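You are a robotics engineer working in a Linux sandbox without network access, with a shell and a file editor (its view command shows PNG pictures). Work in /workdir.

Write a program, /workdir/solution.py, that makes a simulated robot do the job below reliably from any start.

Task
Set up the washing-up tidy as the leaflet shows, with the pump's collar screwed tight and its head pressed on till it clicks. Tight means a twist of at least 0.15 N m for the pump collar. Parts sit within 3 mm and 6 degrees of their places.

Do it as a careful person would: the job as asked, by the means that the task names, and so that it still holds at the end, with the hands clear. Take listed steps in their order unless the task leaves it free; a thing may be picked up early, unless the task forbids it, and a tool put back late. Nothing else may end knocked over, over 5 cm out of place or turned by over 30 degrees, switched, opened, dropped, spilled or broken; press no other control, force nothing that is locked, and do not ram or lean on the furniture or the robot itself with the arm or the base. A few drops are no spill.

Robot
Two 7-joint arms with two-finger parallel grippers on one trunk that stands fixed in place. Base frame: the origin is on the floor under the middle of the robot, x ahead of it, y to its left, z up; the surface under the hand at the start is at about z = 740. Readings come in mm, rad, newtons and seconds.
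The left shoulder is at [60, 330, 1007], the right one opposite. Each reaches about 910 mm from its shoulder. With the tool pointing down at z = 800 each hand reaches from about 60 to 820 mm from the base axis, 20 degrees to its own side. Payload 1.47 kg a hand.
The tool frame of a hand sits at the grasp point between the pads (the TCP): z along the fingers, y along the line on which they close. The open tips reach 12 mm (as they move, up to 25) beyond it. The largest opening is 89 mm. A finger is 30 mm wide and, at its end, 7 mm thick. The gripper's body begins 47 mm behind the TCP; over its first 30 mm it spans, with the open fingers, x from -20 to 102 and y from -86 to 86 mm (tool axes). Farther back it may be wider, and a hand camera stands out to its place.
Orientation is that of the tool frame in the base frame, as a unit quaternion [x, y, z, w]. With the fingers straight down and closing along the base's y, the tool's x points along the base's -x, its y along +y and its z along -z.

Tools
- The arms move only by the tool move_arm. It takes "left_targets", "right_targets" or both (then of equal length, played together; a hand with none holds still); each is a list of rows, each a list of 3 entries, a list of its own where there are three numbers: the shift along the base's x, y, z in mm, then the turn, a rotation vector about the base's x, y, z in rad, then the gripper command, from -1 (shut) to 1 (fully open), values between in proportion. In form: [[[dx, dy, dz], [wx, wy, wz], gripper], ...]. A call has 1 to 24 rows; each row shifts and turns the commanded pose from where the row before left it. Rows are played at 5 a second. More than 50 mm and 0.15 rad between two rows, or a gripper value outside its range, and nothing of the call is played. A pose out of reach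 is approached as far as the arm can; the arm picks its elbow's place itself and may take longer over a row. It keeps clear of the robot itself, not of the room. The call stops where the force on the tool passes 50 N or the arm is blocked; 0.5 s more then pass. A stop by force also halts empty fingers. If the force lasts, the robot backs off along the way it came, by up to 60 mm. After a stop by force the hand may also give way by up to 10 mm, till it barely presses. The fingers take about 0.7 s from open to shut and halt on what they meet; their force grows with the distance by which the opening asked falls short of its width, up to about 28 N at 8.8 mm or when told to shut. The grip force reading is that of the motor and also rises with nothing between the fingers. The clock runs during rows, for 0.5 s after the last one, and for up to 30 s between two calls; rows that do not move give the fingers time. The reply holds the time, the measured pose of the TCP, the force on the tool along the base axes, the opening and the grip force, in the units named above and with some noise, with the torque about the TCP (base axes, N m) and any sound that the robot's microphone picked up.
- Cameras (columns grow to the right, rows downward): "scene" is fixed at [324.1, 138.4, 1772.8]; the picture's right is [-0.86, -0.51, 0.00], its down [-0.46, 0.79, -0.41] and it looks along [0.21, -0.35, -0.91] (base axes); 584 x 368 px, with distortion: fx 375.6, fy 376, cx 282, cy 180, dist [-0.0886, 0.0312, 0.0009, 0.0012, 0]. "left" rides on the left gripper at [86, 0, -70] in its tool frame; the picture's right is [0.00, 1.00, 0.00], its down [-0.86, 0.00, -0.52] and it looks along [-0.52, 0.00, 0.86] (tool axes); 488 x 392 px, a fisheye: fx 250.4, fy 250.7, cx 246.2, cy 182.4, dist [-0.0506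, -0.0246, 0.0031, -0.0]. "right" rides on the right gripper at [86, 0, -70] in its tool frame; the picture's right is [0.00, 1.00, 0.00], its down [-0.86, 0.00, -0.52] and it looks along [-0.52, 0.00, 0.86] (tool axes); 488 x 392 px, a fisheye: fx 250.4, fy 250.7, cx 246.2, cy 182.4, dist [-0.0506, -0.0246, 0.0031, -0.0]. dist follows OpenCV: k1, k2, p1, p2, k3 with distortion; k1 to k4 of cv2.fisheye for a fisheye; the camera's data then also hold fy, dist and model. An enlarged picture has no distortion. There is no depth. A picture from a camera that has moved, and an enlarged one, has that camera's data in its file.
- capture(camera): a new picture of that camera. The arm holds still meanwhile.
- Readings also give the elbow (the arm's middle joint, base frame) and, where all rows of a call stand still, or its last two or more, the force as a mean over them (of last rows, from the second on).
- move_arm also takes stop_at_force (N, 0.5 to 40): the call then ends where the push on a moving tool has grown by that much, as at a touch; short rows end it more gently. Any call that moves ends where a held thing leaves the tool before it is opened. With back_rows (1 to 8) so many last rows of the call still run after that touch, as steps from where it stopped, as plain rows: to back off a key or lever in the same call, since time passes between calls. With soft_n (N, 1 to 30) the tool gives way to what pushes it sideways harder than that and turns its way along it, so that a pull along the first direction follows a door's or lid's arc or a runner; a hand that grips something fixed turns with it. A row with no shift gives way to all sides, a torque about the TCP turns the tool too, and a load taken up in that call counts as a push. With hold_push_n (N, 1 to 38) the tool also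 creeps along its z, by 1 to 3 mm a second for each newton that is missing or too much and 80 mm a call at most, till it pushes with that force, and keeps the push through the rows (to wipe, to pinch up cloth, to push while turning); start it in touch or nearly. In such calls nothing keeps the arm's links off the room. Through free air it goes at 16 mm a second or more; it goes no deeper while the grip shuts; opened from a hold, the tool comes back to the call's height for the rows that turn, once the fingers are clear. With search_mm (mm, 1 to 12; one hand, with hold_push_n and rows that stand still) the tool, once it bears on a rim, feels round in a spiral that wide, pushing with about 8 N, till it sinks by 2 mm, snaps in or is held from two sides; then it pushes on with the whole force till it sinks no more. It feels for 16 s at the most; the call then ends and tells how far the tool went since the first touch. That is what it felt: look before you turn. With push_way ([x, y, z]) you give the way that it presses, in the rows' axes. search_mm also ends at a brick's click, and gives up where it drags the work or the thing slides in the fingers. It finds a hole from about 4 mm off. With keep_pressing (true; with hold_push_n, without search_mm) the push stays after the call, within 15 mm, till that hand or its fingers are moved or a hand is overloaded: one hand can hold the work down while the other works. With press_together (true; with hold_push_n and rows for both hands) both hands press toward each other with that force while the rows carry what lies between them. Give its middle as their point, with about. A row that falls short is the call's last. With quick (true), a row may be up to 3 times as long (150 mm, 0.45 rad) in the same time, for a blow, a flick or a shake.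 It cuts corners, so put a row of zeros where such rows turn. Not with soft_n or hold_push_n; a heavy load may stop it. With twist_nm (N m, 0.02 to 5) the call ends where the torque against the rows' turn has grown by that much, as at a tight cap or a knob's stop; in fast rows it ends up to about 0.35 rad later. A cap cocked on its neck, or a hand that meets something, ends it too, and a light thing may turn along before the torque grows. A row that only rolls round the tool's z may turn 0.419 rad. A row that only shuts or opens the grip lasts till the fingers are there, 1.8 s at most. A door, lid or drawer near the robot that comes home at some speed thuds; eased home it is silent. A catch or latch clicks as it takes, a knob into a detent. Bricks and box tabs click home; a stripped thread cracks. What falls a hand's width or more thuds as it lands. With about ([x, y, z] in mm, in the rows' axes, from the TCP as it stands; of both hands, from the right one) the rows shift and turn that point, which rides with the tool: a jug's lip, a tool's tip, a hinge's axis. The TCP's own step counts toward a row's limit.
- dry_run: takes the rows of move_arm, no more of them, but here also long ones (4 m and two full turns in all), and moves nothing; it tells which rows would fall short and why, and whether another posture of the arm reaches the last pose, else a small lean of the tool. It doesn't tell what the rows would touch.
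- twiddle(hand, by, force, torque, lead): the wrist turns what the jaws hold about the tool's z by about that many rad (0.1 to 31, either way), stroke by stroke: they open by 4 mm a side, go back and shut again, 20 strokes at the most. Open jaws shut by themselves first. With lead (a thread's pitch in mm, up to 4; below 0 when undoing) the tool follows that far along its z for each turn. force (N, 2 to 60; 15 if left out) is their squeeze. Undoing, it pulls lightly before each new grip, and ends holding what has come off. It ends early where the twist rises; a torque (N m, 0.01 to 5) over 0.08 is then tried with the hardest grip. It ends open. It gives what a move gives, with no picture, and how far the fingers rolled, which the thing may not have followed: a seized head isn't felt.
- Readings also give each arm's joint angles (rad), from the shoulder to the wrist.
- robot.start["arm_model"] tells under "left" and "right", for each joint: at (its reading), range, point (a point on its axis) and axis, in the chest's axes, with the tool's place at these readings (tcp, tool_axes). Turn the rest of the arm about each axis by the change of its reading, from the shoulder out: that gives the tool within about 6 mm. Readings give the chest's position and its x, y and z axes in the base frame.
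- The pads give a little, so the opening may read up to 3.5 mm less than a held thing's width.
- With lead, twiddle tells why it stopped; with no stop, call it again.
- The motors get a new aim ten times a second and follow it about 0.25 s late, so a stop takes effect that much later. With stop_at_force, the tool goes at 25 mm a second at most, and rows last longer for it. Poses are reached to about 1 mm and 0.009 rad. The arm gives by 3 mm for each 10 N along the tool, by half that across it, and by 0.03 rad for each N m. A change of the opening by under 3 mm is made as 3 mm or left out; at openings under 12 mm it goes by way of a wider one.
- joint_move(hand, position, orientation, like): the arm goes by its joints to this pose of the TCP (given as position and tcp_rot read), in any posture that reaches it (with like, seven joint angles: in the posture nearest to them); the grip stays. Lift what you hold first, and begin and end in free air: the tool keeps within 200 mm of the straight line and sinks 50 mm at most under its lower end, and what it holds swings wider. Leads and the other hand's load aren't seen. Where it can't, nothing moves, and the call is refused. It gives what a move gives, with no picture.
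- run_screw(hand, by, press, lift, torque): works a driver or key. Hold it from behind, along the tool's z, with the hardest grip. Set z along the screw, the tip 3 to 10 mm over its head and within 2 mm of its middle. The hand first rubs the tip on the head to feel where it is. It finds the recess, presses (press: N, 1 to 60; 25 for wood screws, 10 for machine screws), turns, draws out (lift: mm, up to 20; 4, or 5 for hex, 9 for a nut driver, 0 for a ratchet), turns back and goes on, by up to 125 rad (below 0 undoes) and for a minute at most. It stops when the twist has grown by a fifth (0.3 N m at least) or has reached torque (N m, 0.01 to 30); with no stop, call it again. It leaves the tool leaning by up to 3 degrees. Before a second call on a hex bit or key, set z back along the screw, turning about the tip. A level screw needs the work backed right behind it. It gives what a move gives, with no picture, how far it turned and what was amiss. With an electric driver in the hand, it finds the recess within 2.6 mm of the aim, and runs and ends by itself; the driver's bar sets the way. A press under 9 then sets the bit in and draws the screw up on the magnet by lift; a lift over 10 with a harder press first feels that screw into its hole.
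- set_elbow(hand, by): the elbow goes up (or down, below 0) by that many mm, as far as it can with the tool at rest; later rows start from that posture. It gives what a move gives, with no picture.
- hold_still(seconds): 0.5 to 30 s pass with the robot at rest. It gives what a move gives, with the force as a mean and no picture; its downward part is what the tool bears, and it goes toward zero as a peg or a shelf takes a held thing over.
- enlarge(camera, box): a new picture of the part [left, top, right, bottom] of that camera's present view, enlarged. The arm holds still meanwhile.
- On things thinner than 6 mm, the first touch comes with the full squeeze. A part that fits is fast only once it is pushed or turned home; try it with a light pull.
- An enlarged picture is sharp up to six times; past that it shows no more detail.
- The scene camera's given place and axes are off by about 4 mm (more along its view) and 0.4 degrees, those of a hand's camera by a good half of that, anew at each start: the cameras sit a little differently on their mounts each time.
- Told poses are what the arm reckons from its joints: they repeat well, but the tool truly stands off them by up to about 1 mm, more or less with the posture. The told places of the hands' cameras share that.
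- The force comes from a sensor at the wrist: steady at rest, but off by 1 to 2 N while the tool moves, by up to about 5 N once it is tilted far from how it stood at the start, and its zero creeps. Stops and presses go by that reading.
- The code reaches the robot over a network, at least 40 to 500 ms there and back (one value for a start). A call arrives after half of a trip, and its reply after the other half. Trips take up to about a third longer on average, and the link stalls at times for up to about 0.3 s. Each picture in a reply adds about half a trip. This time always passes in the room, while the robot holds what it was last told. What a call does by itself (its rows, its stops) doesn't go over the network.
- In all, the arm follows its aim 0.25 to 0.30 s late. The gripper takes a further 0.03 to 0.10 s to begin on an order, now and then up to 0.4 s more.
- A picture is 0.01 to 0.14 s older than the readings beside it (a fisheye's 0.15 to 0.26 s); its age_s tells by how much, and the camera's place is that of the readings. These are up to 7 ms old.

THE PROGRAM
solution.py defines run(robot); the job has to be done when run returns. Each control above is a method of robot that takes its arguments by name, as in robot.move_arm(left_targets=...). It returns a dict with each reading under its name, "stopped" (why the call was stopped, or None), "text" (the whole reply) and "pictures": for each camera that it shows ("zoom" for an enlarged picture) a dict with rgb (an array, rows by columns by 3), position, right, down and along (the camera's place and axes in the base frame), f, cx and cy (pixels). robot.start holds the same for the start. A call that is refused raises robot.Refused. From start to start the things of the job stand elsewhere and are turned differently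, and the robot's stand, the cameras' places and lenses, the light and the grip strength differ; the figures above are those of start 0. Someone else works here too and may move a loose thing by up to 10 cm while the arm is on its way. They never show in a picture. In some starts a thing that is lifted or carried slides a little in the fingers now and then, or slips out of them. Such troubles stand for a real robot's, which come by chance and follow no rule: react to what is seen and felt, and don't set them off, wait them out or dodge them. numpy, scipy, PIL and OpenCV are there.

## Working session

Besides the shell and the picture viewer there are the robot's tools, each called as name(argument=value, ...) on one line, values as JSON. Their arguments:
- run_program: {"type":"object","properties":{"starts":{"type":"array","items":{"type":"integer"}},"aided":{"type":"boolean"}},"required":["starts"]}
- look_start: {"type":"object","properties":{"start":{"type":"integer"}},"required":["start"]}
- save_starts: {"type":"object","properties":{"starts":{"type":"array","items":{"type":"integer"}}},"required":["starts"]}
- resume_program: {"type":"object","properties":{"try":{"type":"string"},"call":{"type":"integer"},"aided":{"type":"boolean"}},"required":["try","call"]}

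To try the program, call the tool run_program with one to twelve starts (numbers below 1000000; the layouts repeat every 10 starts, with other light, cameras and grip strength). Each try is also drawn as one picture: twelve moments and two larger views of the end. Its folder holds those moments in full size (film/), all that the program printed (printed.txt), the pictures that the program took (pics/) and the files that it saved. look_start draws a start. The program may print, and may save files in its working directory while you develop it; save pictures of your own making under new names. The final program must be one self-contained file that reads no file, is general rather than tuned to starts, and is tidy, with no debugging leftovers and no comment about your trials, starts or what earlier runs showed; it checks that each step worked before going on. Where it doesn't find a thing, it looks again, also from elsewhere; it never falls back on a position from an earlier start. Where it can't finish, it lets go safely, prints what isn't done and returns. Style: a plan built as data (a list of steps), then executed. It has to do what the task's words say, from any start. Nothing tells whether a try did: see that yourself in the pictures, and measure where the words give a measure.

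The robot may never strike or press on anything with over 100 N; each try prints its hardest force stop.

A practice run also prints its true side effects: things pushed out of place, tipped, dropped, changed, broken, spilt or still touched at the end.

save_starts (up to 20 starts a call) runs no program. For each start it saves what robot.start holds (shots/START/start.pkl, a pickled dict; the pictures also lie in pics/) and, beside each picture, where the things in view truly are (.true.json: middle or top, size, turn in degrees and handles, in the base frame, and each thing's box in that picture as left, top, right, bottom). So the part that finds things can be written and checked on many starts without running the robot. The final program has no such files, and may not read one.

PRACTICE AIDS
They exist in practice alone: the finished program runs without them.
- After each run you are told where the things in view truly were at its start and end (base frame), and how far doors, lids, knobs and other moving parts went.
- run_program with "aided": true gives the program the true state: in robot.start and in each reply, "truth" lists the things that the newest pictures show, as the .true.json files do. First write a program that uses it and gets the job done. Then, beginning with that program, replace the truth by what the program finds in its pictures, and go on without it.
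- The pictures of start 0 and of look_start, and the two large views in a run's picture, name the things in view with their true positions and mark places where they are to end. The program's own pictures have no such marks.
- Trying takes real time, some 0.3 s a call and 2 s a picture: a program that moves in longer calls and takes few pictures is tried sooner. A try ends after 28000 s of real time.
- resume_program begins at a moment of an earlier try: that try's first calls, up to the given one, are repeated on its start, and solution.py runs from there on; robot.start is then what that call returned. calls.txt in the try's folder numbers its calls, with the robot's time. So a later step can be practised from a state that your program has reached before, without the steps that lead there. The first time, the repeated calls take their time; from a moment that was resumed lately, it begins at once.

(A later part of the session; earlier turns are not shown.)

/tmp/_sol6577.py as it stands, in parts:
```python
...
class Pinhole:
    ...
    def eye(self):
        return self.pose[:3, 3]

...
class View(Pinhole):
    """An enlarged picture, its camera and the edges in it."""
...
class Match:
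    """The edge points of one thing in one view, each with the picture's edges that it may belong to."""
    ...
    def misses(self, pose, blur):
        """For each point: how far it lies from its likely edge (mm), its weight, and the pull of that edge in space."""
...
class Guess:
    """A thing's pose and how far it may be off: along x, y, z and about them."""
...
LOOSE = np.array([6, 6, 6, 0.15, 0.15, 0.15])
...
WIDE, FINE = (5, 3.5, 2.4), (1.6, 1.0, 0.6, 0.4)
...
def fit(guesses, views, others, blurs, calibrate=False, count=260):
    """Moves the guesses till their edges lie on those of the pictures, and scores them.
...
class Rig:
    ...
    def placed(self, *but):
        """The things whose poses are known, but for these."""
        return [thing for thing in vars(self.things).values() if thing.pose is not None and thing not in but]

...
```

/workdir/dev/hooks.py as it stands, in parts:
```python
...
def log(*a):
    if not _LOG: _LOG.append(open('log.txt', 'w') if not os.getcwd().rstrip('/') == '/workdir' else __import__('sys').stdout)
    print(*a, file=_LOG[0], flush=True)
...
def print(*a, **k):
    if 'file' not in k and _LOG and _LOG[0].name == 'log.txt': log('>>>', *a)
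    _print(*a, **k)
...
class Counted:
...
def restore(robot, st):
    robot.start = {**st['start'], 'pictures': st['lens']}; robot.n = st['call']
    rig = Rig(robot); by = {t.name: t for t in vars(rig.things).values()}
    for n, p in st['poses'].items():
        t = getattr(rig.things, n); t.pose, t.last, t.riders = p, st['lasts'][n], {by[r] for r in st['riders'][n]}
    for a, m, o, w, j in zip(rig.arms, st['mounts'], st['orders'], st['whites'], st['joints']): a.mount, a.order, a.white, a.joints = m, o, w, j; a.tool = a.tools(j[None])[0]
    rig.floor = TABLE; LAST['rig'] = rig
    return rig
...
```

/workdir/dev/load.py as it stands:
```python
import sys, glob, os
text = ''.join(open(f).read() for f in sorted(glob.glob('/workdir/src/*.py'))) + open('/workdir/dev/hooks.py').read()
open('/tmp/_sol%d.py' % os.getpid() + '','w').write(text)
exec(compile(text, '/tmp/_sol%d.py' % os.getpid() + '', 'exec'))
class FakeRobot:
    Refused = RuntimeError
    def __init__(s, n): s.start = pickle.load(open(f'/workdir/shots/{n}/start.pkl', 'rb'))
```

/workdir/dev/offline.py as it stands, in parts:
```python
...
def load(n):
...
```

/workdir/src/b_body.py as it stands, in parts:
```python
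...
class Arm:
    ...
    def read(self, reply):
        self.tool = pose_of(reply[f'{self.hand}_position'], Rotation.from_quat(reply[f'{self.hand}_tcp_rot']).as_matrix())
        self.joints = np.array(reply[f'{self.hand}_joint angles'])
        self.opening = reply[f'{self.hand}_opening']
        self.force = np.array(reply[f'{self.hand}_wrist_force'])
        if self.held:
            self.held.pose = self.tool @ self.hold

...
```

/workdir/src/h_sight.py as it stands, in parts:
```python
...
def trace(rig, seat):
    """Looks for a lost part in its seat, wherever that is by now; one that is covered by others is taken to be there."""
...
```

View /workdir/runs/036_start109/film.png

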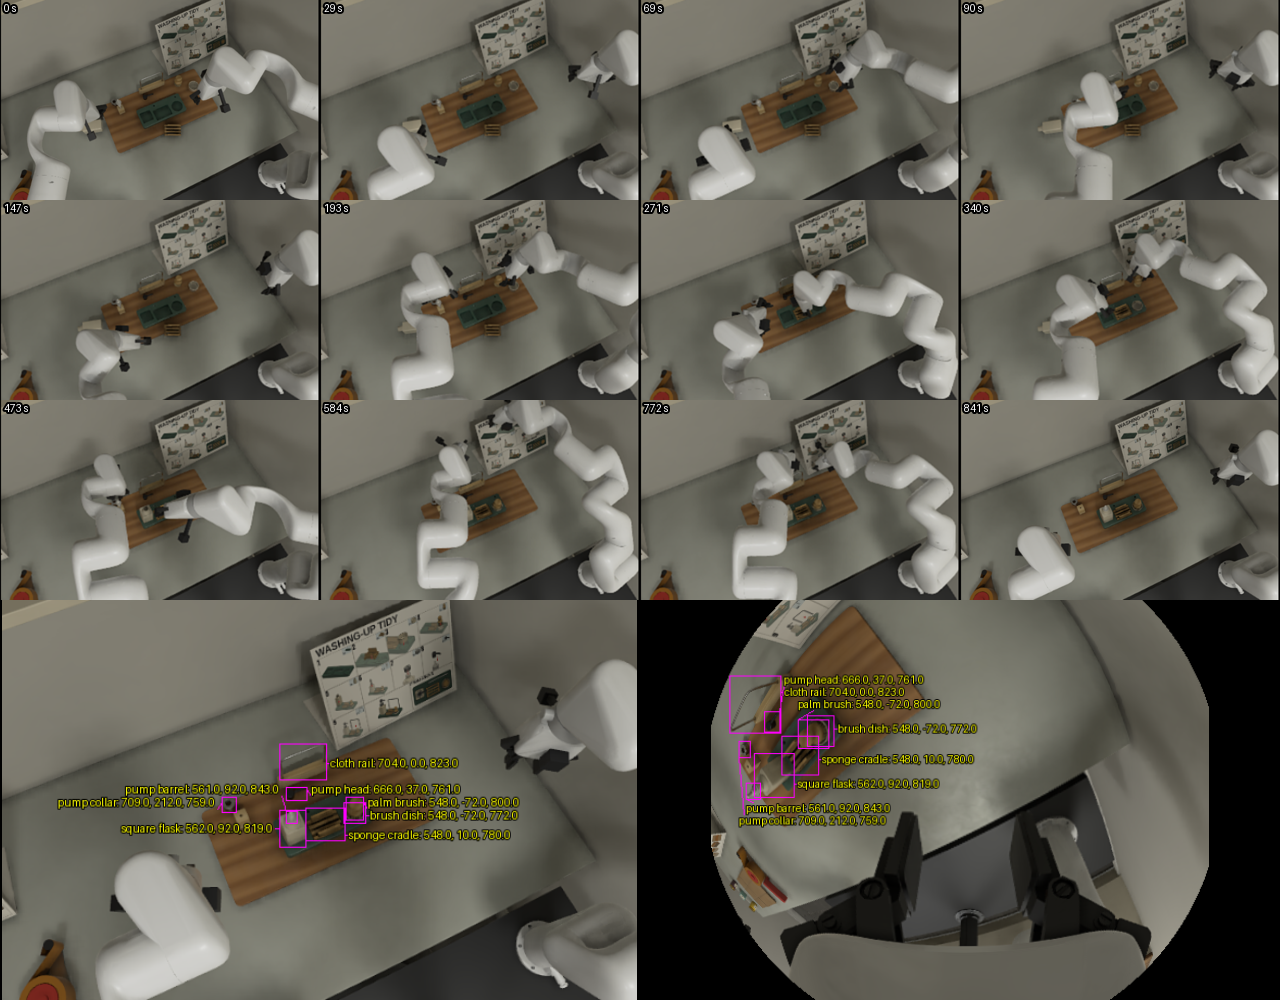

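View /workdir/runs/036_start105/film.png

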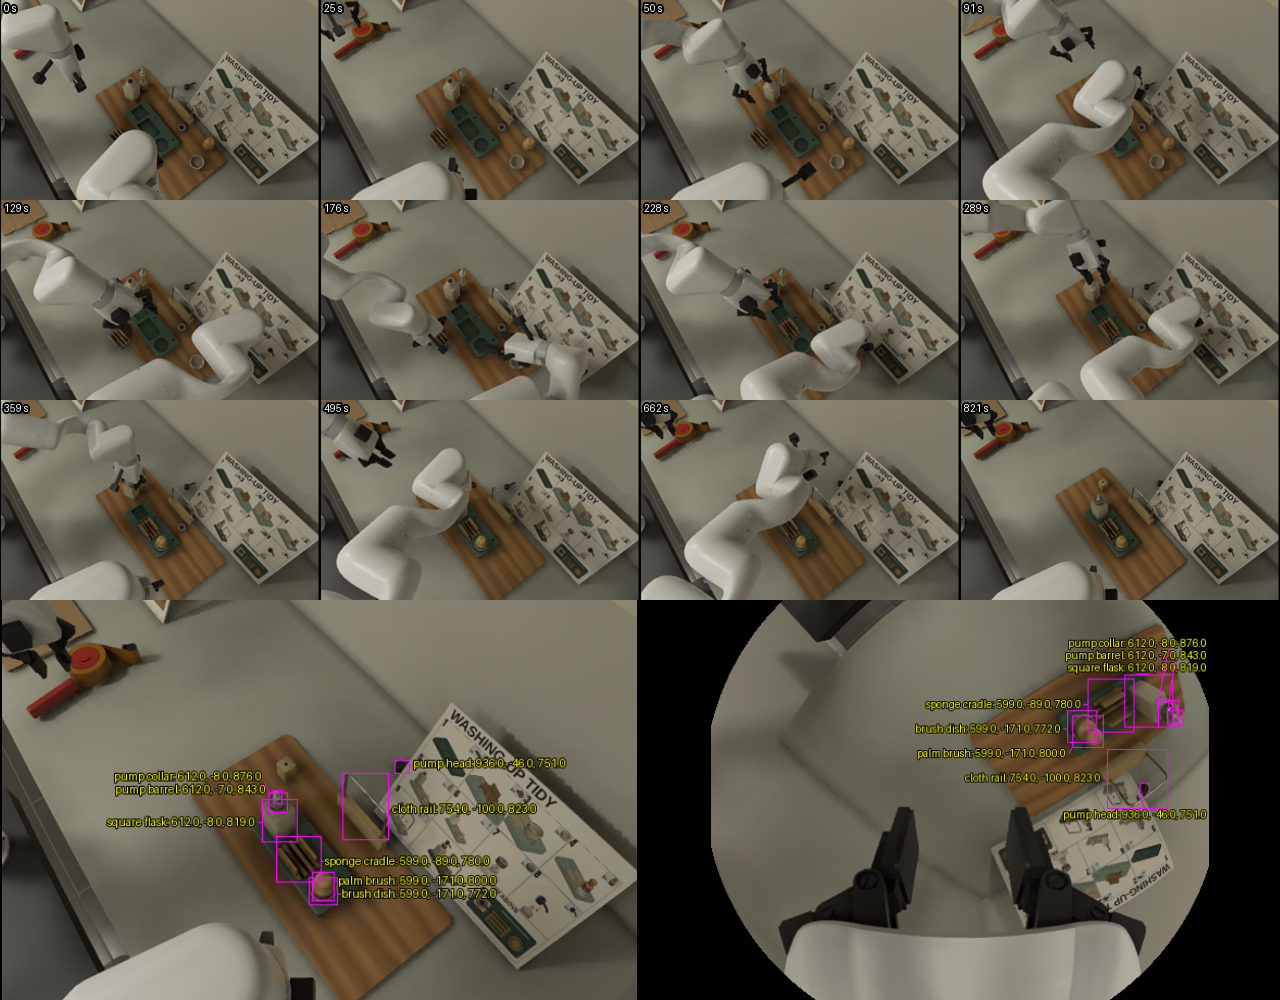

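```bash
cd /workdir && grep -n "pump collar" runs/036_start109/log.txt | cut -c1-330 | head -30; ls runs/036_start109/fits | head -30; cat dev/hooks.py | head -70; cat dev/mont.py
```

```text
27:  seek pump collar [([711.0, 212.0, 761.0], 0.56), ([710.0, 210.0, 763.0], 0.44), ([917.0, -108.0, 759.0], 0.39)]
28:   [15] pump collar mid [710.5 213.1 758.7] tilt 0.1 yaw -165.8 score 0.57 [0.58 0.59] share [1. 1.] moved -1.0 {t0 s0.57 g134 c0.71 | t0 s0.56 g132 c0.63 | t180 s0.45 g129 c0.71 | t180 s0.45 g127 c0.81 | t160 s0.30 g62 c0.87}
29:   [16] pump collar mid [ 910.7 -108.5  759.5] tilt 125.6 yaw 73.8 score 0.69 [0.71 0.  ] share [1. 0.] moved -1.0 {t127 s0.58 g75 c0.94 | t127 s0.58 g75 c0.92 | t126 s0.41 g21 c0.97 | t51 s0.30 g9 c0.90 | t126 s0.69 g97 c0.85}
99:>>> screw the collar on tight: there is no way to move the pump collar
100:  seek pump collar [([917.0, -115.0, 759.0], 0.37), ([906.0, -106.0, 760.0], 0.35), ([917.0, -125.0, 759.0], 0.34)]
101:   [49] pump collar mid [ 909.2 -113.   756. ] tilt 134.1 yaw 119.9 score 0.68 [0.7 0. ] share [1. 0.] moved -1.0 {t134 s0.50 g41 c0.89 | t134 s0.41 g21 c0.89 | t134 s0.68 g95 c0.87 | t46 s0.40 g19 c0.83 | t46 s0.37 g16 c0.85}
102:>>> screw the collar on tight: there is no way to move the pump collar
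103:  seek pump collar [([905.0, -107.0, 760.0], 0.34), ([737.0, -215.0, 758.0], 0.33), ([742.0, -119.0, 759.0], 0.33)]
104:   [50] pump collar mid [ 911.  -103.2  759.2] tilt 59.0 yaw -65.2 score 0.74 [0.76 0.  ] share [1. 0.] moved -1.0 {t62 s0.67 g94 c0.90 | t62 s0.67 g94 c0.89 | t121 s0.64 g87 c0.91 | t109 s0.48 g54 c0.84 | t72 s0.45 g48 c0.90}
105:>>> screw the collar on tight: there is no way to move the pump collar
106:  seek pump collar [([912.0, -113.0, 758.0], 0.49), ([913.0, -127.0, 758.0], 0.43), ([911.0, -107.0, 758.0], 0.43)]
107:   [51] pump collar mid [ 920.6 -112.1  758.5] tilt 104.6 yaw -28.1 score 0.70 [0.73 0.  ] share [1. 0.] moved -1.0 {t127 s0.21 g-0 c0.88 | t62 s0.58 g74 c0.91 | t117 s0.54 g47 c0.84 | t105 s0.69 g98 c0.86 | t75 s0.41 g63 c0.86}
108:>>> screw the collar on tight: there is no way to move the pump collar
109:  seek pump collar [([918.0, -189.0, 759.0], 0.4), ([742.0, -273.0, 758.0], 0.39), ([921.0, -197.0, 759.0], 0.38)]
110:   [52] pump collar mid [ 934.8 -220.5  759.6] tilt 104.8 yaw 42.9 score 0.44 [0.67 0.22] share [1. 1.] moved -1.0 {t104 s0.34 g44 c0.96 | t104 s0.34 g43 c0.98 | t90 s0.23 g5 c0.97 | t105 s0.44 g85 c0.98 | t105 s0.44 g90 c0.98}
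111:   [53] BAD pump collar mid [ 751.5 -278.5  757.6] tilt 90.0 yaw -176.1 score 0.23 [0.41 0.08] share [0.83 0.99] moved -1.0 {t90 s0.23 g10 c0.88 | t45 s0.15 g-22 c0.95 | t90 s0.16 g-11 c0.87 | t128 s0.21 g-0 c0.96 | t63 s0.13 g-21 c0.85}
112:   [54] BAD pump collar mid [ 743.6 -210.6  759.3] tilt 86.8 yaw -121.8 score 0.32 [0.52 0.13] share [0.97 1.  ] moved -1.0 {t87 s0.32 g43 c0.77 | t101 s0.28 g24 c0.89 | t90 s0.29 g29 c0.90 | t66 s0.23 g-5 c0.90 | t66 s0.23 g-4 c0.89}
113:>>> screw the collar on tight: there is no way to move the pump collar
114:  seek pump collar [([744.0, -229.0, 759.0], 0.4), ([921.0, -149.0, 759.0], 0.4), ([742.0, -276.0, 758.0], 0.36)]
115:   [55] BAD pump collar mid [ 741.6 -228.1  758.2] tilt 108.7 yaw -165.7 score 0.16 [0.1  0.23] share [1. 1.] moved -1.0 {t109 s0.16 g-38 c0.96 | t90 s0.22 g-19 c0.96 | t90 s0.17 g-28 c0.97 | t90 s0.23 g-13 c0.95 | t41 s0.31 g11 c0.93}
116:   [56] pump collar mid [ 918.3 -179.8  764.1] tilt 119.8 yaw -88.9 score 0.62 [0.62 0.66] share [1.   0.69] moved -1.0 {t120 s0.53 g109 c0.98 | t60 s0.52 g110 c0.98 | t120 s0.62 g138 c0.97 | t60 s0.52 g102 c0.94 | t60 s0.53 g84 c0.99}
117:>>> screw the collar on tight: there is no way to move the pump collar
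118:  seek pump collar [([743.0, -210.0, 759.0], 0.42), ([743.0, -196.0, 759.0], 0.37), ([743.0, -101.0, 759.0], 0.37)]
119:   [57] pump collar mid [ 737.7 -182.6  757.4] tilt 93.2 yaw 103.6 score 0.42 [0.7  0.16] share [1. 1.] moved -1.0 {t101 s0.23 g1 c0.88 | t93 s0.43 g85 c0.92 | t84 s0.27 g12 c0.93 | t83 s0.27 g10 c0.90 | t90 s0.17 g-11 c0.84}
120:   [58] BAD pump collar mid [732.4 -92.5 762.1] tilt 90.0 yaw 82.7 score 0.32 [0.45 0.17] share [1.   0.82] moved -1.0 {t90 s0.32 g34 c0.93 | t90 s0.24 g-7 c0.78 | t90 s0.26 g9 c0.85 | t56 s0.23 g-5 c0.85 | t90 s0.24 g-5 c0.82}
121:   [59] BAD pump collar mid [ 743.1 -239.6  758.4] tilt 107.9 yaw 166.3 score 0.14 [0.16 0.11] share [1. 1.] moved -1.0 {t108 s0.14 g-48 c0.90 | t93 s0.27 g12 c0.90 | t86 s0.22 g-5 c0.90 | t90 s0.19 g-14 c0.93 | t93 s0.23 g-3 c0.94}
122:  move pump collar right cost 17.9 w 36 flaw 0.0 set down | tilt 19 az 5 cam -1 -> tilt 22 az 90 cam 90 at [ 635. -229.  771.] up [0. 1. 0.]
123:   [60] pump collar mid [ 744.2 -199.2  762.4] tilt 97.0 yaw 118.1 score 0.56 [0.58 0.55] share [0.82 0.92] moved 18.6 {t90 s0.40 g52 c0.86 | t147 s0.17 g-18 c0.92 | t34 s0.12 g-25 c0.84 | t96 s0.51 g73 c0.90 | t71 s0.33 g25 c0.82}
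125:  move pump collar right cost 16.6 w 36 flaw 0.7 set down | tilt 23 az 10 cam 4 -> tilt 30 az 90 cam 90 at [ 635. -229.  771.] up [0. 1. 0.]
126:   [61] pump collar mid [ 739.3 -181.8  761.7] tilt 92.6 yaw 100.0 score 0.45 [0.59 0.3 ] share [1.   0.85] moved 18.1 {t90 s0.45 g67 c0.95 | t93 s0.56 g120 c0.97 | t93 s0.47 g98 c0.96 | t90 s0.37 g45 c0.95 | t107 s0.51 g102 c0.95}
000.jpg
000.pkl
001.jpg
001.pkl
002.jpg
002.pkl
003.jpg
003.pkl
004.jpg
004.pkl
005.jpg
005.pkl
006.jpg
006.pkl
007.jpg
007.pkl
008.jpg
008.pkl
009.jpg
009.pkl
010.jpg
010.pkl
011.jpg
011.pkl
012.jpg
012.pkl
013.jpg
013.pkl
014.jpg
014.pkl


# ======================================================== development only
import pickle, time, re, os, traceback
from PIL import Image
np.set_printoptions(suppress=True, linewidth=200, precision=2)
SHOWN, MERITS, NOTED, LAST = [], {}, [], {}
_LOG = []
def log(*a):
    if not _LOG: _LOG.append(open('log.txt', 'w') if not os.getcwd().rstrip('/') == '/workdir' else __import__('sys').stdout)
    print(*a, file=_LOG[0], flush=True)
_print = print
def print(*a, **k):
    if 'file' not in k and _LOG and _LOG[0].name == 'log.txt': log('>>>', *a)
    _print(*a, **k)
def describe(m):
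    a, b = m.start @ m.grip['tool'], m.end @ m.grip['tool']
    f = lambda t: 'tilt %.0f az %.0f cam %.0f' % (angle_between(t[:3, 2], -Z) / DEG, heading(t[:3, 2]) / DEG, heading(t[:3, 0]) / DEG)
    return '%s cost %.1f w %.0f flaw %.1f %s | %s -> %s at %s up %s' % (m.arm.hand, m.cost, m.grip['width'], m.grip['flaw'], m.kind, f(a), f(b), np.round(m.end[:3, 3]), np.round(m.end[:3, 2], 1))
def overlay(v, mesh, pose, others):
    im = np.clip(v.rgb * 1.3, 0, 255).astype('u1').copy()
    for u in v.project(carry(pose, v.outline(mesh, pose, 300, others)[0]))[0]:
        cv2.circle(im, (int(round(u[0])), int(round(u[1]))), 1, (255, 0, 255), -1)
    up = -v.pose[2, :2]
    k = int(round(np.arctan2(up[0], up[1]) / (np.pi / 2))) % 4
    return np.ascontiguousarray(np.rot90(im, -k))
def note(search, g):
    NOTED.append('t%.0f s%.2f g%.0f c%.2f' % (angle_between(g.pose[:3, 2], Z) / DEG, g.score, g.gain, search.rate(g.pose[None], 2.0)[1][0]))
def show(g, views, others, bad=False):
    n = len(SHOWN); SHOWN.append(g.thing.name)
    log('   [%d]%s %s mid %s tilt %.1f yaw %.1f score %.2f %s share %s moved %.1f' % (n, ' BAD' * bool(bad), g.thing.name, np.round(g.middle, 1), angle_between(g.pose[:3, 2], Z) / DEG, heading(g.pose[:3, 0]) / DEG, g.score, g.scores, g.shares,
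        length(g.middle - g.thing.middle) if g.thing.pose is not None else -1), '{%s}' % ' | '.join(NOTED) if len(NOTED) > 1 or (bad and NOTED) else '')
    NOTED.clear()
    if views and _LOG[0].name == 'log.txt':
        os.makedirs('fits', exist_ok=True)
        Image.fromarray(np.hstack([cv2.resize(overlay(v, *g.body, others), (488, 488)) for v in views[:6]])).save('fits/%03d.jpg' % n, quality=88)
        pickle.dump(dict(name=g.thing.name, pose=g.pose, views=[v.raw for v in views], poses={k: t.pose for k, t in vars(LAST['rig'].things).items()}, mounts={a.hand: a.mount for a in LAST['rig'].arms}, whites={a.hand: a.white for a in LAST['rig'].arms}), open('fits/%03d.pkl' % n, 'wb'))
_V0 = View.__init__
def _vinit(s, p, a, b):
    _V0(s, p, a, b); s.raw = dict(hand=a.hand, pic={k: v for k, v in p.items() if k != 'rgb'}, png=cv2.imencode('.png', p['rgb'])[1], balls=b.astype('f4'))
View.__init__ = _vinit
NAMES = {'tidy tray': 'tray', 'tidy parts board': 'board', 'sponge cradle': 'cradle', 'brush dish': 'dish', 'palm brush': 'brush', 'square flask': 'flask', 'pump barrel': 'barrel', 'pump collar': 'collar', 'pump head': 'head', 'cloth rail': 'rail'}
def watch_reply(rig, control, arguments, reply):
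    LAST['t'] = reply.get('t'); LAST['rig'] = rig
    heard = reply['text'].partition('heard:')[2].split('\n')[0]
    stop = reply['stopped'] or ''
    if heard or (stop and not ('as much as was asked' in stop and arguments.get('stop_at_force', 0) <= 4)) or control == 'twiddle' or 'search_mm' in arguments:
        extra = [l for l in reply['text'].split('\n') if re.match('fingers|strokes|search|felt', l)]
        log('   ! call %d t %.0f' % (rig.robot.n, reply['t']), control, arguments.get('stop_at_force', ''), stop[:150], 'HEARD' * bool(heard), heard, *extra)
        if 'search_mm' in arguments: log(reply['text'].split('\n')[-3:])
class Counted:
    def __init__(s, robot): s.r, s.n, s.start, s.Refused = robot, 0, {**RESUME['start'], 'pictures': RESUME['lens']} if RESUME else robot.start, robot.Refused
    def __getattr__(s, name):
        f = getattr(s.r, name)
        def g(**k):
            r = f(**k); s.n += 1
            return r
        return g
RESUME = None
def skip_step(rig, k, step):
    if RESUME and k < RESUME['step']: return True
    st = {'poses': {n: t.pose for n, t in vars(rig.things).items()}, 'lasts': {n: t.last for n, t in vars(rig.things).items()}, 'riders': {n: [r.name for r in t.riders] for n, t in vars(rig.things).items()},
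          'mounts': [a.mount for a in rig.arms], 'whites': [a.white for a in rig.arms], 'orders': [a.order for a in rig.arms], 'joints': [a.joints for a in rig.arms], 'call': rig.robot.n, 'step': k,
          'start': {n: v for n, v in rig.robot.start.items() if n != 'pictures'}, 'lens': {a.hand: {**a.lens, 'rgb': np.zeros(a.lens['rgb'].shape[:2] + (0,))} for a in rig.arms}}
    pickle.dump(st, open('state%d.pkl' % k, 'wb')); log('STEP', k, step.title, 'call', rig.robot.n, 't', LAST.get('t'), 'cpu %.0f' % time.process_time())
def restore(robot, st):
    robot.start = {**st['start'], 'pictures': st['lens']}; robot.n = st['call']
    rig = Rig(robot); by = {t.name: t for t in vars(rig.things).values()}
    for n, p in st['poses'].items():
        t = getattr(rig.things, n); t.pose, t.last, t.riders = p, st['lasts'][n], {by[r] for r in st['riders'][n]}
import sys, numpy as np
from PIL import Image, ImageDraw
# usage: mont.py out cols scale files...
out,cols,scale=sys.argv[1],int(sys.argv[2]),float(sys.argv[3])
ims=[Image.open(f).convert('RGB') for f in sys.argv[4:]]
ims=[i.resize((int(i.width*scale),int(i.height*scale)),Image.LANCZOS) for i in ims]
w=max(i.width for i in ims);h=max(i.height for i in ims)
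M=Image.new('RGB',(cols*w,((len(ims)+cols-1)//cols)*h))
for k,i in enumerate(ims):
    ImageDraw.Draw(i).text((2,2),sys.argv[4+k].split('/')[-1][:-4],fill=(255,255,0))
    M.paste(i,(k%cols*w,k//cols*h))
M.save(out)
```

```bash
cd /workdir && python3 dev/mont.py /tmp/m.png 2 0.7 runs/036_start109/fits/{015,016,052,056,057,060}.jpg
```

```text
(no output)
```

View /tmp/m.png

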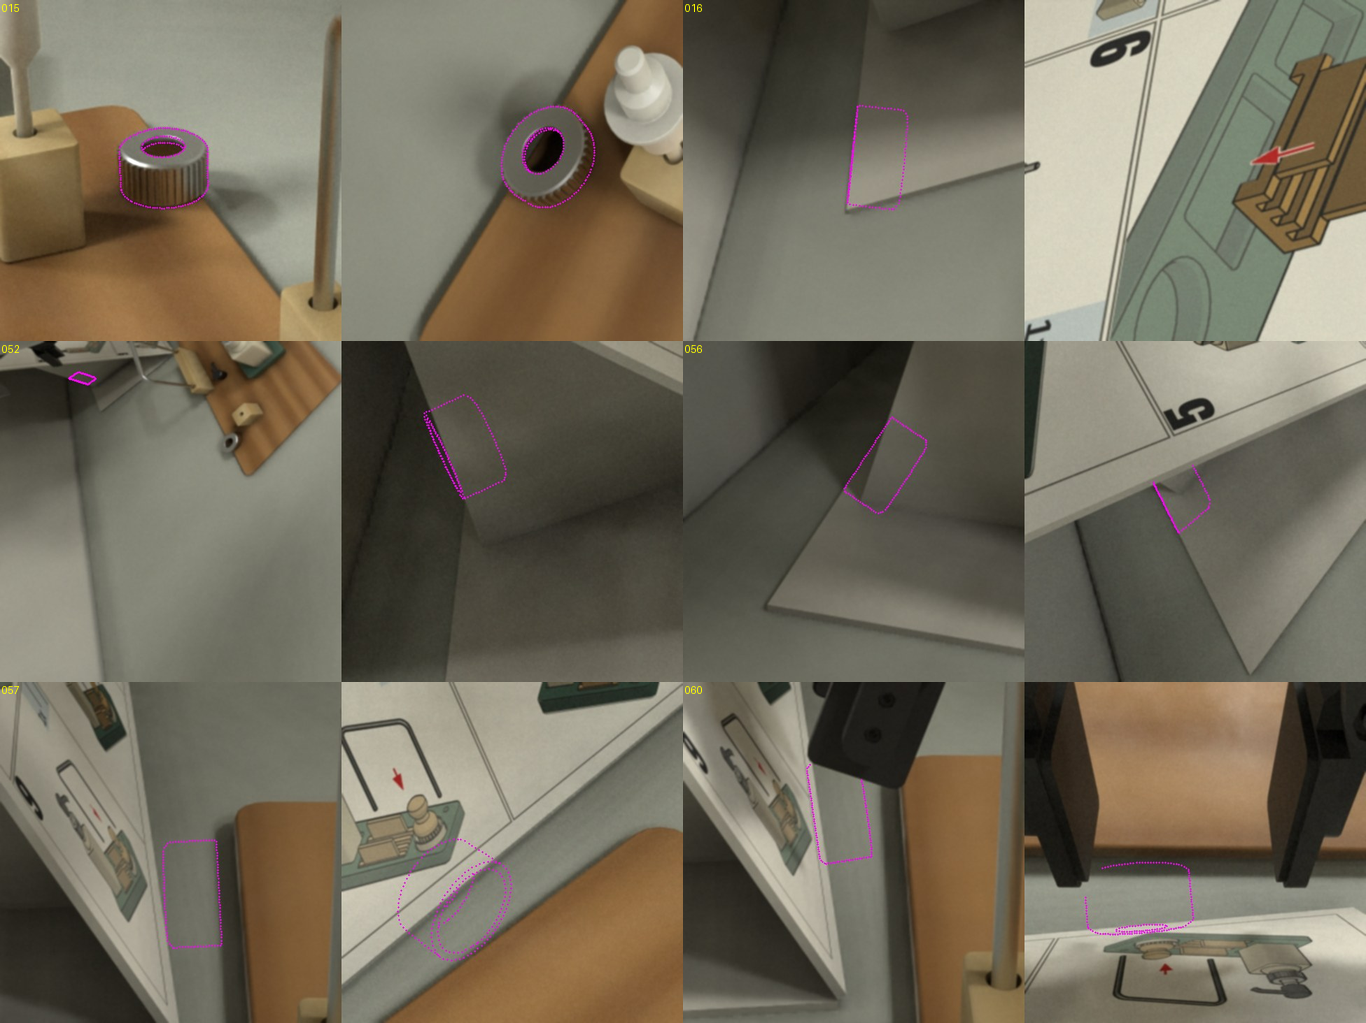

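```bash
cd /workdir && ls dev; ls runs/*/fits/*.pkl | wc -l; du -sh runs; df -h . | tail -1; cat dev/t_plan.py | head -40; cat dev/sim.py | head -60; ls shots | head -30
```

```text
base.py
brief.sh
build.py
ed.py
hooks.py
load.py
measure.py
mont.py
offline.py
poses.pkl
rect.py
shapes.py
sim.py
t_colour.py
t_cover.py
t_plan.py
t_prof.py
t_refit.py
t_route.py
t_search.py
t_see.py
t_see2.py
t_seq.py
t_why.py
x1.py
x2.py
x3.py
x_aside.py
x_drop.py
x_hr.py
x_press.py
x_tray.py
3979
5.5G	runs
/dev/vda        252G  7.0G   75G   9% /
exec(open('/workdir/dev/load.py').read())
def from_fit(run, k):
    st=pickle.load(open(f'/workdir/runs/{run}/state1.pkl','rb')); rig=restore(Counted(FakeRobot(0)),st)
    d=pickle.load(open(f'/workdir/runs/{run}/fits/{k:03d}.pkl','rb'))
    for n,p in d['poses'].items(): getattr(rig.things,n).pose=p
    thing=next(t for t in vars(rig.things).values() if t.name==d['name'])
    arms={a.hand:a for a in rig.arms}
    for h,a in arms.items(): a.mount=d['mounts'][h]; a.white=d['whites'][h]
    views=[View({**r['pic'],'rgb':cv2.imdecode(r['png'],1)},arms[r['hand']],r['balls'].astype(float)) for r in d['views']]
    return rig,thing,d['pose'],views
if __name__=='__main__' and 't_plan' in sys.argv[0]:
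    for k in map(int,sys.argv[2:]):
        rig,thing,pose,views=from_fit(sys.argv[1],k); thing.pose=pose
        t0=time.time(); next_move(rig,next(s for s in vars(rig.seats).values() if s.part is thing)); print(k,len(thing.grips),time.time()-t0)
"""Kinematic stand-in for the robot, with perfect sight, to fuzz the planning."""
exec(open('/workdir/dev/t_seq.py').read())
import io, contextlib
TRUTH, STATS, OUT = {}, {}, []
def log(*a): OUT.append(' '.join(map(str, a)))
def print(*a, **k): OUT.append('>>> ' + ' '.join(map(str, a))); STATS.setdefault('say', []).append(' '.join(map(str, a)))
def show(*a): pass
def note(*a): pass
def verdict(rig): pass
def skip_step(rig, k, step): log('STEP', k, step.title); return k == 0
def count(k): STATS[k] = STATS.get(k, 0) + 1
def true_hit(rig, arm, joints):
    room = rig.room(arm); g = room.to_other_arm(arm.balls(joints)).min()
    if g < 0: log('   ARMS TOUCH %.0f' % g); count('arms touch')
def fake_call(rig, control, **a):
    count('calls'); stopped = None
    if control == 'joint_move':
        arm = next(x for x in rig.arms if x.hand == a['hand']); true_hit(rig, arm, np.linspace(arm.joints, a['like'], 20))
        arm.joints = np.array(a['like']); arm.tool = pose_of(a['position'], Rotation.from_quat(a['orientation']).as_matrix()); count('joint moves')
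        if arm.held and DROPS.get(arm.held.name) and RNG.random() < 0.7 and STATS.get('lifted') is arm.held and arm.joints is not None:
            DROPS[arm.held.name] -= 1; t = arm.held; TRUTH[t.name] = drop_pose(rig, t, t.middle); arm.held = None; arm.opening = 0; t.lose()
            log('   DROP', t.name, np.round(carry(TRUTH[t.name], t.mesh.middle)), np.round(TRUTH[t.name][2, :3], 2)); raise Setback('slipped (put in by the test)')
    elif control == 'move_arm':
        arm = next(x for x in rig.arms if x.hand + '_targets' in a); rows = a[arm.hand + '_targets']; tool = arm.tool
        for shift, turn, order in rows: tool = pose_of(tool[:3, 3] + shift, rot(turn) @ tool[:3, :3])
        if a.get('stop_at_force') == 4: tool = shifted(tool, 8 * Z); stopped = 'force'
        if not np.allclose(tool, arm.tool):
            (j,), (ok,) = arm.solve(tool[None], arm.joints)
            if not ok: (j,), (ok,) = arm.solve(tool[None], j)
            if not ok: log('   UNREACHED', np.round(j, 2)); count('unreached')
            true_hit(rig, arm, j[None])
            if PRESSED.get('thing'): TRUTH[PRESSED['thing'].name] = shifted(TRUTH[PRESSED['thing'].name], (tool - arm.tool)[:3, 3] * (1, 1, 0))
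            arm.joints, arm.tool = j, tool
        arm.opening = (order + 1) * 44 if order > -1 else GRIPW.get(arm.hand, 0)
        if order > -1: GRIPW.pop(arm.hand, None)
    elif control == 'twiddle': stopped = 'torque'
    for arm in rig.arms:
        if arm.held: TRUTH[arm.held.name] = arm.held.pose = arm.tool @ arm.hold; STATS['lifted'] = arm.held
    return stopped
GRIPW, DROPS, PRESSED = {}, {}, {}
Rig.call = fake_call
_close = close_on
def close_on(rig, arm, thing, at, grip):
    GRIPW[arm.hand] = 0; o = rig.open_to
    def open_to(arm_, opening):
        if opening == 0: GRIPW[arm.hand] = grip['width'] - 1
        o(arm_, opening)
    rig.open_to = open_to
    try: _close(rig, arm, thing, at, grip)
    finally: del rig.open_to
def push_down(rig, arm, depth, most): rig.clicks += 1
def snap(rig, arm, points):
    local = carry(inv(arm.tool @ CAMERA), points.mean(axis=0)[None])[0]
    if angle_between(local, Z) > 50 * DEG: count('no picture'); log('   NO PICTURE', arm.hand); return None
    return SimpleNamespace(eye=(arm.tool @ CAMERA)[:3, 3], arm=arm)
Rig.snap = snap
_watch = Rig.watch
def watch(rig, arm, *a, **k):
    ok = _watch(rig, arm, *a, **k)
    if not ok: count('no view'); log('   NO VIEW', arm.hand)
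0
1
10
11
12
13
14
15
16
17
18
19
2
3
4
5
6
7
8
9
```

```bash
cd /workdir && cat dev/load.py; cat > dev/t_feat.py <<'E'
exec(open('/workdir/dev/load.py').read())
import glob, scipy.linalg as sl
RIG={}
def load_fit(f):
    run=f.split('/')[-3]
    if 'rig' not in RIG:
        st=pickle.load(open('/workdir/runs/036_start100/state1.pkl','rb')); RIG['rig']=restore(Counted(FakeRobot(0)),st)
    rig=RIG['rig']; d=pickle.load(open(f,'rb'))
    for n,p in d['poses'].items(): getattr(rig.things,n).pose=p
    thing=next(t for t in vars(rig.things).values() if t.name==d['name'])
    arms={a.hand:a for a in rig.arms}
    for h,a in arms.items(): a.mount=d['mounts'][h]; a.white=d['whites'][h]
    views=[View({**r['pic'],'rgb':cv2.imdecode(r['png'],1)},arms[r['hand']],r['balls'].astype(float)) for r in d['views']]
    return rig,thing,d['pose'],views
def lines_of(run):
    out={}; step=0
    for l in open(f'/workdir/runs/{run}/log.txt'):
        if l.startswith('STEP'): step=int(l.split()[1])
        m=re.match(r'\s+\[(\d+)\]( BAD)? ',l)
        if m: out[int(m[1])]=(step,bool(m[2]),'{' in l)
    return out
if 't_feat' in sys.argv[0]:
    part,of=int(sys.argv[1]),int(sys.argv[2]); rows=[]
    runs=[r.split('/')[-2] for r in sorted(glob.glob('/workdir/runs/0[23]*/log.txt'))]
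    for run in runs[part::of]:
        for k,(step,bad,searched) in lines_of(run).items():
            f=f'/workdir/runs/{run}/fits/{k:03d}.pkl'
            if not searched or not os.path.exists(f): continue
            try: rig,thing,pose,views=load_fit(f)
            except Exception as e: print(f,e); continue
            if not thing.pinches: continue
            others=[(t.mesh,t.pose) for t in rig.placed(thing)]
            g,=fit([Guess(thing,pose,LOOSE)],views,others,FINE[2:],count=180)
            per=[]
            for v in views:
                m=Match(v,thing.mesh,g.pose,1.2,others,260)
                if len(m.points)<8: per.append(None); continue
                gaps,w,pulls,pts=m.misses(g.pose,0.4)
                per.append(dict(w=w,pulls=pulls,pts=pts,pix=m.pixels,nrm=m.normals,scale=m.scale,share=m.share,span=m.span,grain=v.grain))
            rows.append(dict(run=run,k=k,step=step,bad=bad,name=thing.name,pose=g.pose,middle=g.middle,score=g.score,gain=g.gain,per=per,radius=thing.mesh.radius))
    pickle.dump(rows,open(f'/tmp/feat{part}.pkl','wb')); print(len(rows))
E
export OMP_NUM_THREADS=1 OPENBLAS_NUM_THREADS=1; (time python3 dev/t_feat.py 0 2) 2>&1 | tail -8 & (python3 dev/t_feat.py 1 2 2>&1 | tail -5) ; wait
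```

```text
import sys, glob, os
text = ''.join(open(f).read() for f in sorted(glob.glob('/workdir/src/*.py'))) + open('/workdir/dev/hooks.py').read()
open('/tmp/_sol%d.py' % os.getpid() + '','w').write(text)
exec(compile(text, '/tmp/_sol%d.py' % os.getpid() + '', 'exec'))
class FakeRobot:
    Refused = RuntimeError
    def __init__(s, n): s.start = pickle.load(open(f'/workdir/shots/{n}/start.pkl', 'rb'))
440

real	0m37.016s
user	0m36.128s
sys	0m0.506s
486
```

```bash
cd /workdir && ls shots/0 shots/0/pics; python3 - <<'E'
import json,glob
d=json.load(open(glob.glob('/workdir/shots/0/**/*scene*.true.json',recursive=True)[0]))
print(str(d)[:600])
E
cat > /tmp/an.py <<'E'
import pickle,json,glob,numpy as np, scipy.linalg as sl
rows=pickle.load(open('/tmp/feat0.pkl','rb'))+pickle.load(open('/tmp/feat1.pkl','rb'))
T={}
for s in range(20):
    for f in glob.glob(f'/workdir/shots/{s}/**/*.true.json',recursive=True):
        d=json.load(open(f)); d=d['things'] if isinstance(d,dict) and 'things' in d else d
        for t in (d if isinstance(d,list) else [dict(v,name=k) for k,v in d.items()]):
            if 'middle' in t: T.setdefault(s%10,{})[t['name'].replace('square ','')]=np.array(t['middle'])
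def weakest(A,w):
    H=A.T@A; S=(A.T*w)@A
    return sl.eigh(S,H+1e-3*np.trace(H)*np.eye(len(H)),eigvals_only=True)[0]
for r in rows:
    lay=int(r['run'].split('start')[1])%10
    t=T[lay].get(r['name']); r['off']=np.linalg.norm(t-r['middle']) if t is not None else -1
    r['w2']=[];r['sh']=[]
    for p in r['per']:
        if p is None: continue
        c=(p['pix'].min(0)+p['pix'].max(0))/2; d=p['pix']-c; R=np.linalg.norm(d,axis=1).mean()
        r['w2'].append(weakest(np.column_stack([p['nrm'],(d*p['nrm']).sum(1)/R]),p['w'])); r['sh'].append(p['share'])
    r['w2']=np.array(r['w2']); r['sh']=np.array(r['sh'])
    r['W']=float(r['w2']@r['sh']/(r['sh'].sum()+0.03)) if len(r['sh']) else 0
pickle.dump(rows,open('/tmp/rows.pkl','wb'))
true=[r for r in rows if 0<=r['off']<5]
print(len(rows),len(true))
for n in sorted({r['name'] for r in true}):
    a=np.array([(r['score'],r['W']) for r in true if r['name']==n])
    print(n,len(a),'score',np.quantile(a[:,0],[0,.05,.5]).round(2),'W',np.quantile(a[:,1],[0,.05,.5]).round(2))
print()
for r in sorted(rows,key=lambda r:r['W']):
    if not(0<=r['off']<5) and r['score']>0.33 and r['W']<0.4 or (0<=r['off']<5 and r['W']<0.25): print(r['run'],r['k'],'step',r['step'],r['name'],'BAD'*r['bad'],'off %.0f score %.2f W %.2f'%(r['off'],r['score'],r['W']),r['w2'].round(2),r['sh'].round(2),'tilt %.0f'%np.degrees(np.arccos(r['pose'][2,2])))
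E
python3 /tmp/an.py
```

```text
shots/0:
pics
start.pkl

shots/0/pics:
000_left.json
000_left.png
000_left.true.json
000_right.json
000_right.png
000_right.true.json
000_scene.json
000_scene.png
000_scene.true.json
{'time_s': 0.0, 'things': [{'name': 'sponge cradle', 'centre': [460.0, -304.0, 771.0], 'size': [82.0, 54.0, 42.0], 'yaw': 124.0, 'tilt': 0, 'foot_top_z': [750.0, 792.0], 'box': [311, 164, 332, 193]}, {'name': 'brush dish', 'centre': [616.0, -305.0, 763.0], 'size': [54.0, 54.0, 26.0], 'yaw': -90.0, 'tilt': 0, 'foot_top_z': [750.0, 776.0], 'box': [267, 144, 286, 163]}, {'name': 'palm brush', 'centre': [766.0, -261.0, 773.0], 'size': [42.0, 42.0, 72.0], 'yaw': -93.0, 'tilt': 67, 'foot_top_z': [736.0, 810.0], 'box': [215, 131, 241, 153]}, {'name': 'square flask', 'centre': [546.0, 151.0, 810.0], 'Traceback (most recent call last):
  File "/tmp/an.py", line 14, in <module>
    t=T[lay].get(r['name']); r['off']=np.linalg.norm(t-r['middle']) if t is not None else -1
      ~^^^^^
KeyError: 1
```

```bash
cd /workdir && sed -i "s/if 'middle' in t: \(.*\)t\['middle'\]/if 'centre' in t: \1t['centre']/" /tmp/an.py && python3 /tmp/an.py
```

```text
926 483
brush dish 58 score [0.51 0.66 0.73] W [0.43 0.55 0.66]
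cloth rail 60 score [0.51 0.56 0.68] W [0.2  0.29 0.55]
flask 58 score [0.51 0.56 0.65] W [0.29 0.4  0.52]
palm brush 59 score [0.44 0.5  0.6 ] W [0.27 0.34 0.43]
pump barrel 58 score [0.11 0.64 0.69] W [0.05 0.53 0.63]
pump collar 59 score [0.48 0.54 0.62] W [0.37 0.4  0.51]
pump head 60 score [0.46 0.7  0.79] W [0.29 0.53 0.67]
sponge cradle 71 score [0.04 0.34 0.58] W [0.02 0.17 0.4 ]

020_start21 102 step 9 cloth rail  off 558 score 0.53 W 0.01 [0.01 0.  ] [0.85 0.93] tilt 90
020_start21 94 step 9 cloth rail  off 293 score 0.56 W 0.01 [0.   0.03] [1.   0.93] tilt 91
020_start21 101 step 9 cloth rail  off 552 score 0.51 W 0.02 [0.01 0.03] [0.98 0.68] tilt 135
020_start21 90 step 9 cloth rail  off 553 score 0.56 W 0.02 [0.01 0.03] [1. 1.] tilt 121
029_start44 150 step 7 pump barrel BAD off 471 score 0.38 W 0.02 [0.01 0.03] [0.95 0.99] tilt 90
020_start21 92 step 9 cloth rail  off 558 score 0.54 W 0.02 [0.03 0.01] [1. 1.] tilt 141
020_start21 93 step 9 cloth rail BAD off 557 score 0.37 W 0.02 [0.01 0.05] [1.   0.29] tilt 126
036_start103 14 step 1 sponge cradle BAD off 3 score 0.04 W 0.02 [0.01 0.03] [0.97 0.98] tilt 1
021_start38 72 step 9 cloth rail  off 226 score 0.54 W 0.02 [0.04 0.  ] [0.93 1.  ] tilt 119
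020_start21 86 step 9 cloth rail  off 549 score 0.44 W 0.02 [0.03 0.01] [1. 1.] tilt 132
020_start21 95 step 9 cloth rail  off 548 score 0.44 W 0.02 [0.03 0.02] [1. 1.] tilt 133
020_start21 88 step 9 cloth rail BAD off 554 score 0.34 W 0.02 [0.   0.05] [1. 1.] tilt 90
021_start39 16 step 1 sponge cradle BAD off 3 score 0.07 W 0.03 [0.02 0.03] [0.99 1.  ] tilt 17
020_start21 97 step 9 cloth rail  off 311 score 0.61 W 0.03 [0.02 0.03] [0.94 0.89] tilt 102
036_start109 52 step 6 pump collar  off 487 score 0.44 W 0.03 [0.02 0.05] [1. 1.] tilt 105
029_start49 16 step 1 sponge cradle BAD off 4 score 0.11 W 0.04 [0.05 0.02] [0.97 1.  ] tilt 1
036_start109 65 step 6 pump collar BAD off 321 score 0.34 W 0.04 [0.03 0.06] [0.98 1.  ] tilt 97
036_start109 58 step 6 pump collar BAD off 305 score 0.33 W 0.05 [0.03 0.07] [1.   0.82] tilt 90
036_start109 60 step 6 pump collar  off 413 score 0.48 W 0.05 [0.01 0.09] [0.75 0.91] tilt 97
034_start43 36 step 5 pump barrel BAD off 4 score 0.11 W 0.05 [0.03 0.08] [0.84 0.89] tilt 4
036_start109 56 step 6 pump collar  off 444 score 0.62 W 0.05 [0.07 0.03] [1.  0.7] tilt 120
036_start109 63 step 6 pump collar  off 425 score 0.56 W 0.06 [0.06 0.06] [0.6 1. ] tilt 108
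020_start22 106 step 9 cloth rail BAD off 232 score 0.34 W 0.06 [0.07 0.05] [1. 1.] tilt 90
036_start109 51 step 6 pump collar  off 387 score 0.71 W 0.06 [0.06] [1.] tilt 105
020_start21 14 step 1 sponge cradle BAD off 2 score 0.15 W 0.06 [0.03 0.1 ] [0.96 1.  ] tilt 2
036_start109 62 step 6 pump collar  off 416 score 0.57 W 0.07 [0.07 0.07] [0.62 0.87] tilt 107
036_start109 64 step 6 pump collar  off 426 score 0.50 W 0.07 [0.07 0.07] [0.88 1.  ] tilt 109
036_start109 61 step 6 pump collar  off 395 score 0.49 W 0.08 [0.05 0.11] [1.   0.84] tilt 94
020_start22 94 step 9 cloth rail  off 14 score 0.71 W 0.08 [0.16 0.03] [0.67 0.91] tilt 5
021_start38 76 step 9 cloth rail  off 212 score 0.44 W 0.09 [0.12 0.07] [0.96 1.  ] tilt 37
021_start38 74 step 9 cloth rail  off 211 score 0.53 W 0.10 [0.1 0.1] [1. 1.] tilt 37
036_start109 66 step 6 pump collar  off 373 score 0.67 W 0.10 [0.12 0.01] [1.   0.13] tilt 56
036_start109 16 step 0 pump collar  off 378 score 0.42 W 0.10 [0.11] [1.] tilt 125
036_start109 49 step 6 pump collar  off 382 score 0.43 W 0.11 [0.12] [1.] tilt 134
036_start109 50 step 6 pump collar  off 375 score 0.74 W 0.12 [0.12] [1.] tilt 59
021_start38 79 step 9 cloth rail BAD off 213 score 0.40 W 0.13 [0.15 0.11] [0.96 0.91] tilt 36
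021_start38 67 step 9 cloth rail BAD off 211 score 0.33 W 0.15 [0.13 0.18] [1. 1.] tilt 142
033_start40 58 step 9 cloth rail  off 5 score 0.51 W 0.16 [0.33 0.03] [0.76 0.92] tilt 1
029_start46 40 step 5 pump barrel  off 3 score 0.34 W 0.19 [0.12 0.26] [0.82 0.88] tilt 2
033_start40 60 step 9 cloth rail  off 3 score 0.51 W 0.20 [0.4  0.03] [0.78 0.92] tilt 0
020_start28 56 step 4 flask  off 69 score 0.63 W 0.23 [0.23 0.23] [1. 1.] tilt 90
020_start28 132 step 7 pump head  off 325 score 0.45 W 0.24 [0.2  0.29] [0.99 1.  ] tilt 88
029_start45 49 step 4 flask  off 99 score 0.38 W 0.25 [0.13 0.37] [0.84 0.9 ] tilt 0
020_start28 116 step 7 pump head  off 325 score 0.43 W 0.25 [0.17 0.35] [0.96 1.  ] tilt 88
020_start22 37 step 3 palm brush  off 218 score 0.58 W 0.27 [0.25 0.3 ] [1. 1.] tilt 107
020_start22 95 step 9 cloth rail  off 13 score 0.62 W 0.28 [0.25 0.31] [0.74 0.91] tilt 4
020_start28 36 step 3 palm brush  off 54 score 0.56 W 0.29 [0.3  0.29] [1. 1.] tilt 84
020_start28 126 step 7 pump head  off 325 score 0.48 W 0.29 [0.18 0.42] [0.98 1.  ] tilt 88
020_start22 96 step 9 cloth rail  off 9 score 0.62 W 0.31 [0.18 0.42] [0.75 0.95] tilt 8
020_start28 37 step 3 palm brush  off 34 score 0.49 W 0.31 [0.44 0.18] [1.   0.96] tilt 83
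029_start46 70 step 9 cloth rail  off 106 score 0.70 W 0.31 [0.56 0.09] [0.86 0.96] tilt 4
020_start22 38 step 3 palm brush  off 218 score 0.55 W 0.31 [0.32 0.31] [1. 1.] tilt 107
020_start21 19 step 1 sponge cradle  off 92 score 0.59 W 0.33 [0.31 0.35] [0.74 1.  ] tilt 0
029_start44 158 step 7 pump barrel  off 130 score 0.47 W 0.33 [0.35] [0.47] tilt 6
020_start28 112 step 7 pump head  off 326 score 0.52 W 0.33 [0.18 0.49] [0.97 1.  ] tilt 88
020_start28 67 step 5 pump barrel  off 84 score 0.71 W 0.33 [0.14 0.52] [0.92 0.99] tilt 85
020_start28 105 step 7 pump head  off 325 score 0.53 W 0.33 [0.16 0.51] [0.96 1.  ] tilt 88
020_start28 124 step 7 pump head  off 324 score 0.51 W 0.33 [0.19 0.48] [0.97 1.  ] tilt 88
020_start21 109 step 9 cloth rail  off 61 score 0.63 W 0.34 [0.31 0.37] [1. 1.] tilt 123
021_start32 83 step 9 cloth rail  off 130 score 0.47 W 0.34 [0.38 0.31] [0.97 0.97] tilt 91
020_start28 128 step 7 pump head  off 326 score 0.54 W 0.34 [0.19 0.49] [0.96 1.  ] tilt 88
029_start49 78 step 9 cloth rail  off 110 score 0.79 W 0.34 [0.65 0.07] [0.85 0.97] tilt 0
036_start103 62 step 9 cloth rail  off 6 score 0.60 W 0.34 [0.74 0.02] [0.77 0.92] tilt 1
020_start21 15 step 1 sponge cradle  off 70 score 0.61 W 0.34 [0.36 0.33] [1. 1.] tilt 0
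020_start28 110 step 7 pump head  off 324 score 0.43 W 0.34 [0.17 0.52] [0.94 1.  ] tilt 88
036_start103 63 step 9 cloth rail  off 5 score 0.61 W 0.35 [0.7  0.05] [0.77 0.86] tilt 1
020_start28 122 step 7 pump head  off 325 score 0.55 W 0.35 [0.19 0.52] [0.99 1.  ] tilt 88
020_start21 113 step 9 cloth rail  off 85 score 0.66 W 0.35 [0.39 0.32] [1. 1.] tilt 116
020_start28 134 step 7 pump head  off 326 score 0.50 W 0.35 [0.19 0.52] [0.97 1.  ] tilt 88
020_start28 95 step 7 pump head  off 32 score 0.68 W 0.36 [0.43 0.27] [1.   0.63] tilt 88
020_start28 70 step 5 pump barrel  off 157 score 0.71 W 0.36 [0.12 0.62] [1. 1.] tilt 85
020_start22 20 step 1 sponge cradle  off 44 score 0.55 W 0.36 [0.45 0.28] [1. 1.] tilt 1
020_start22 107 step 9 cloth rail  off 93 score 0.56 W 0.36 [0.39 0.34] [1.   0.88] tilt 56
020_start28 120 step 7 pump head  off 325 score 0.56 W 0.36 [0.17 0.55] [0.96 1.  ] tilt 88
034_start43 30 step 4 flask  off 21 score 0.58 W 0.37 [0.41 0.35] [0.84 1.  ] tilt 1
020_start28 103 step 7 pump head  off 326 score 0.56 W 0.37 [0.2  0.55] [0.98 1.  ] tilt 88
020_start21 16 step 1 sponge cradle  off 70 score 0.61 W 0.37 [0.34 0.42] [0.88 1.  ] tilt 0
020_start22 49 step 4 flask  off 168 score 0.65 W 0.38 [0.17 0.59] [1. 1.] tilt 90
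020_start21 18 step 1 sponge cradle  off 91 score 0.60 W 0.38 [0.39 0.38] [0.93 0.86] tilt 0
020_start28 139 step 7 pump head  off 320 score 0.51 W 0.38 [0.4  0.37] [1. 1.] tilt 88
029_start49 18 step 1 sponge cradle  off 76 score 0.57 W 0.38 [0.61 0.21] [0.82 1.  ] tilt 0
036_start104 30 step 3 palm brush  off 90 score 0.54 W 0.38 [0.32 0.46] [1. 1.] tilt 0
020_start21 115 step 9 cloth rail  off 87 score 0.60 W 0.39 [0.26 0.53] [1.   0.97] tilt 115
020_start28 57 step 4 flask  off 70 score 0.72 W 0.39 [0.18 0.6 ] [1. 1.] tilt 91
020_start28 19 step 1 sponge cradle  off 11 score 0.56 W 0.39 [0.47 0.32] [0.94 1.  ] tilt 8
021_start34 68 step 9 cloth rail  off 152 score 0.50 W 0.39 [0.27 0.52] [0.97 1.  ] tilt 88
021_start32 79 step 9 cloth rail  off 132 score 0.63 W 0.39 [0.43 0.37] [0.76 1.  ] tilt 87
021_start38 86 step 9 cloth rail  off 313 score 0.59 W 0.39 [0.38 0.42] [1. 1.] tilt 90
020_start28 109 step 7 pump head  off 324 score 0.45 W 0.40 [0.16 0.71] [1.   0.78] tilt 88
020_start21 116 step 9 cloth rail  off 86 score 0.62 W 0.40 [0.43 0.37] [0.87 0.65] tilt 116
```

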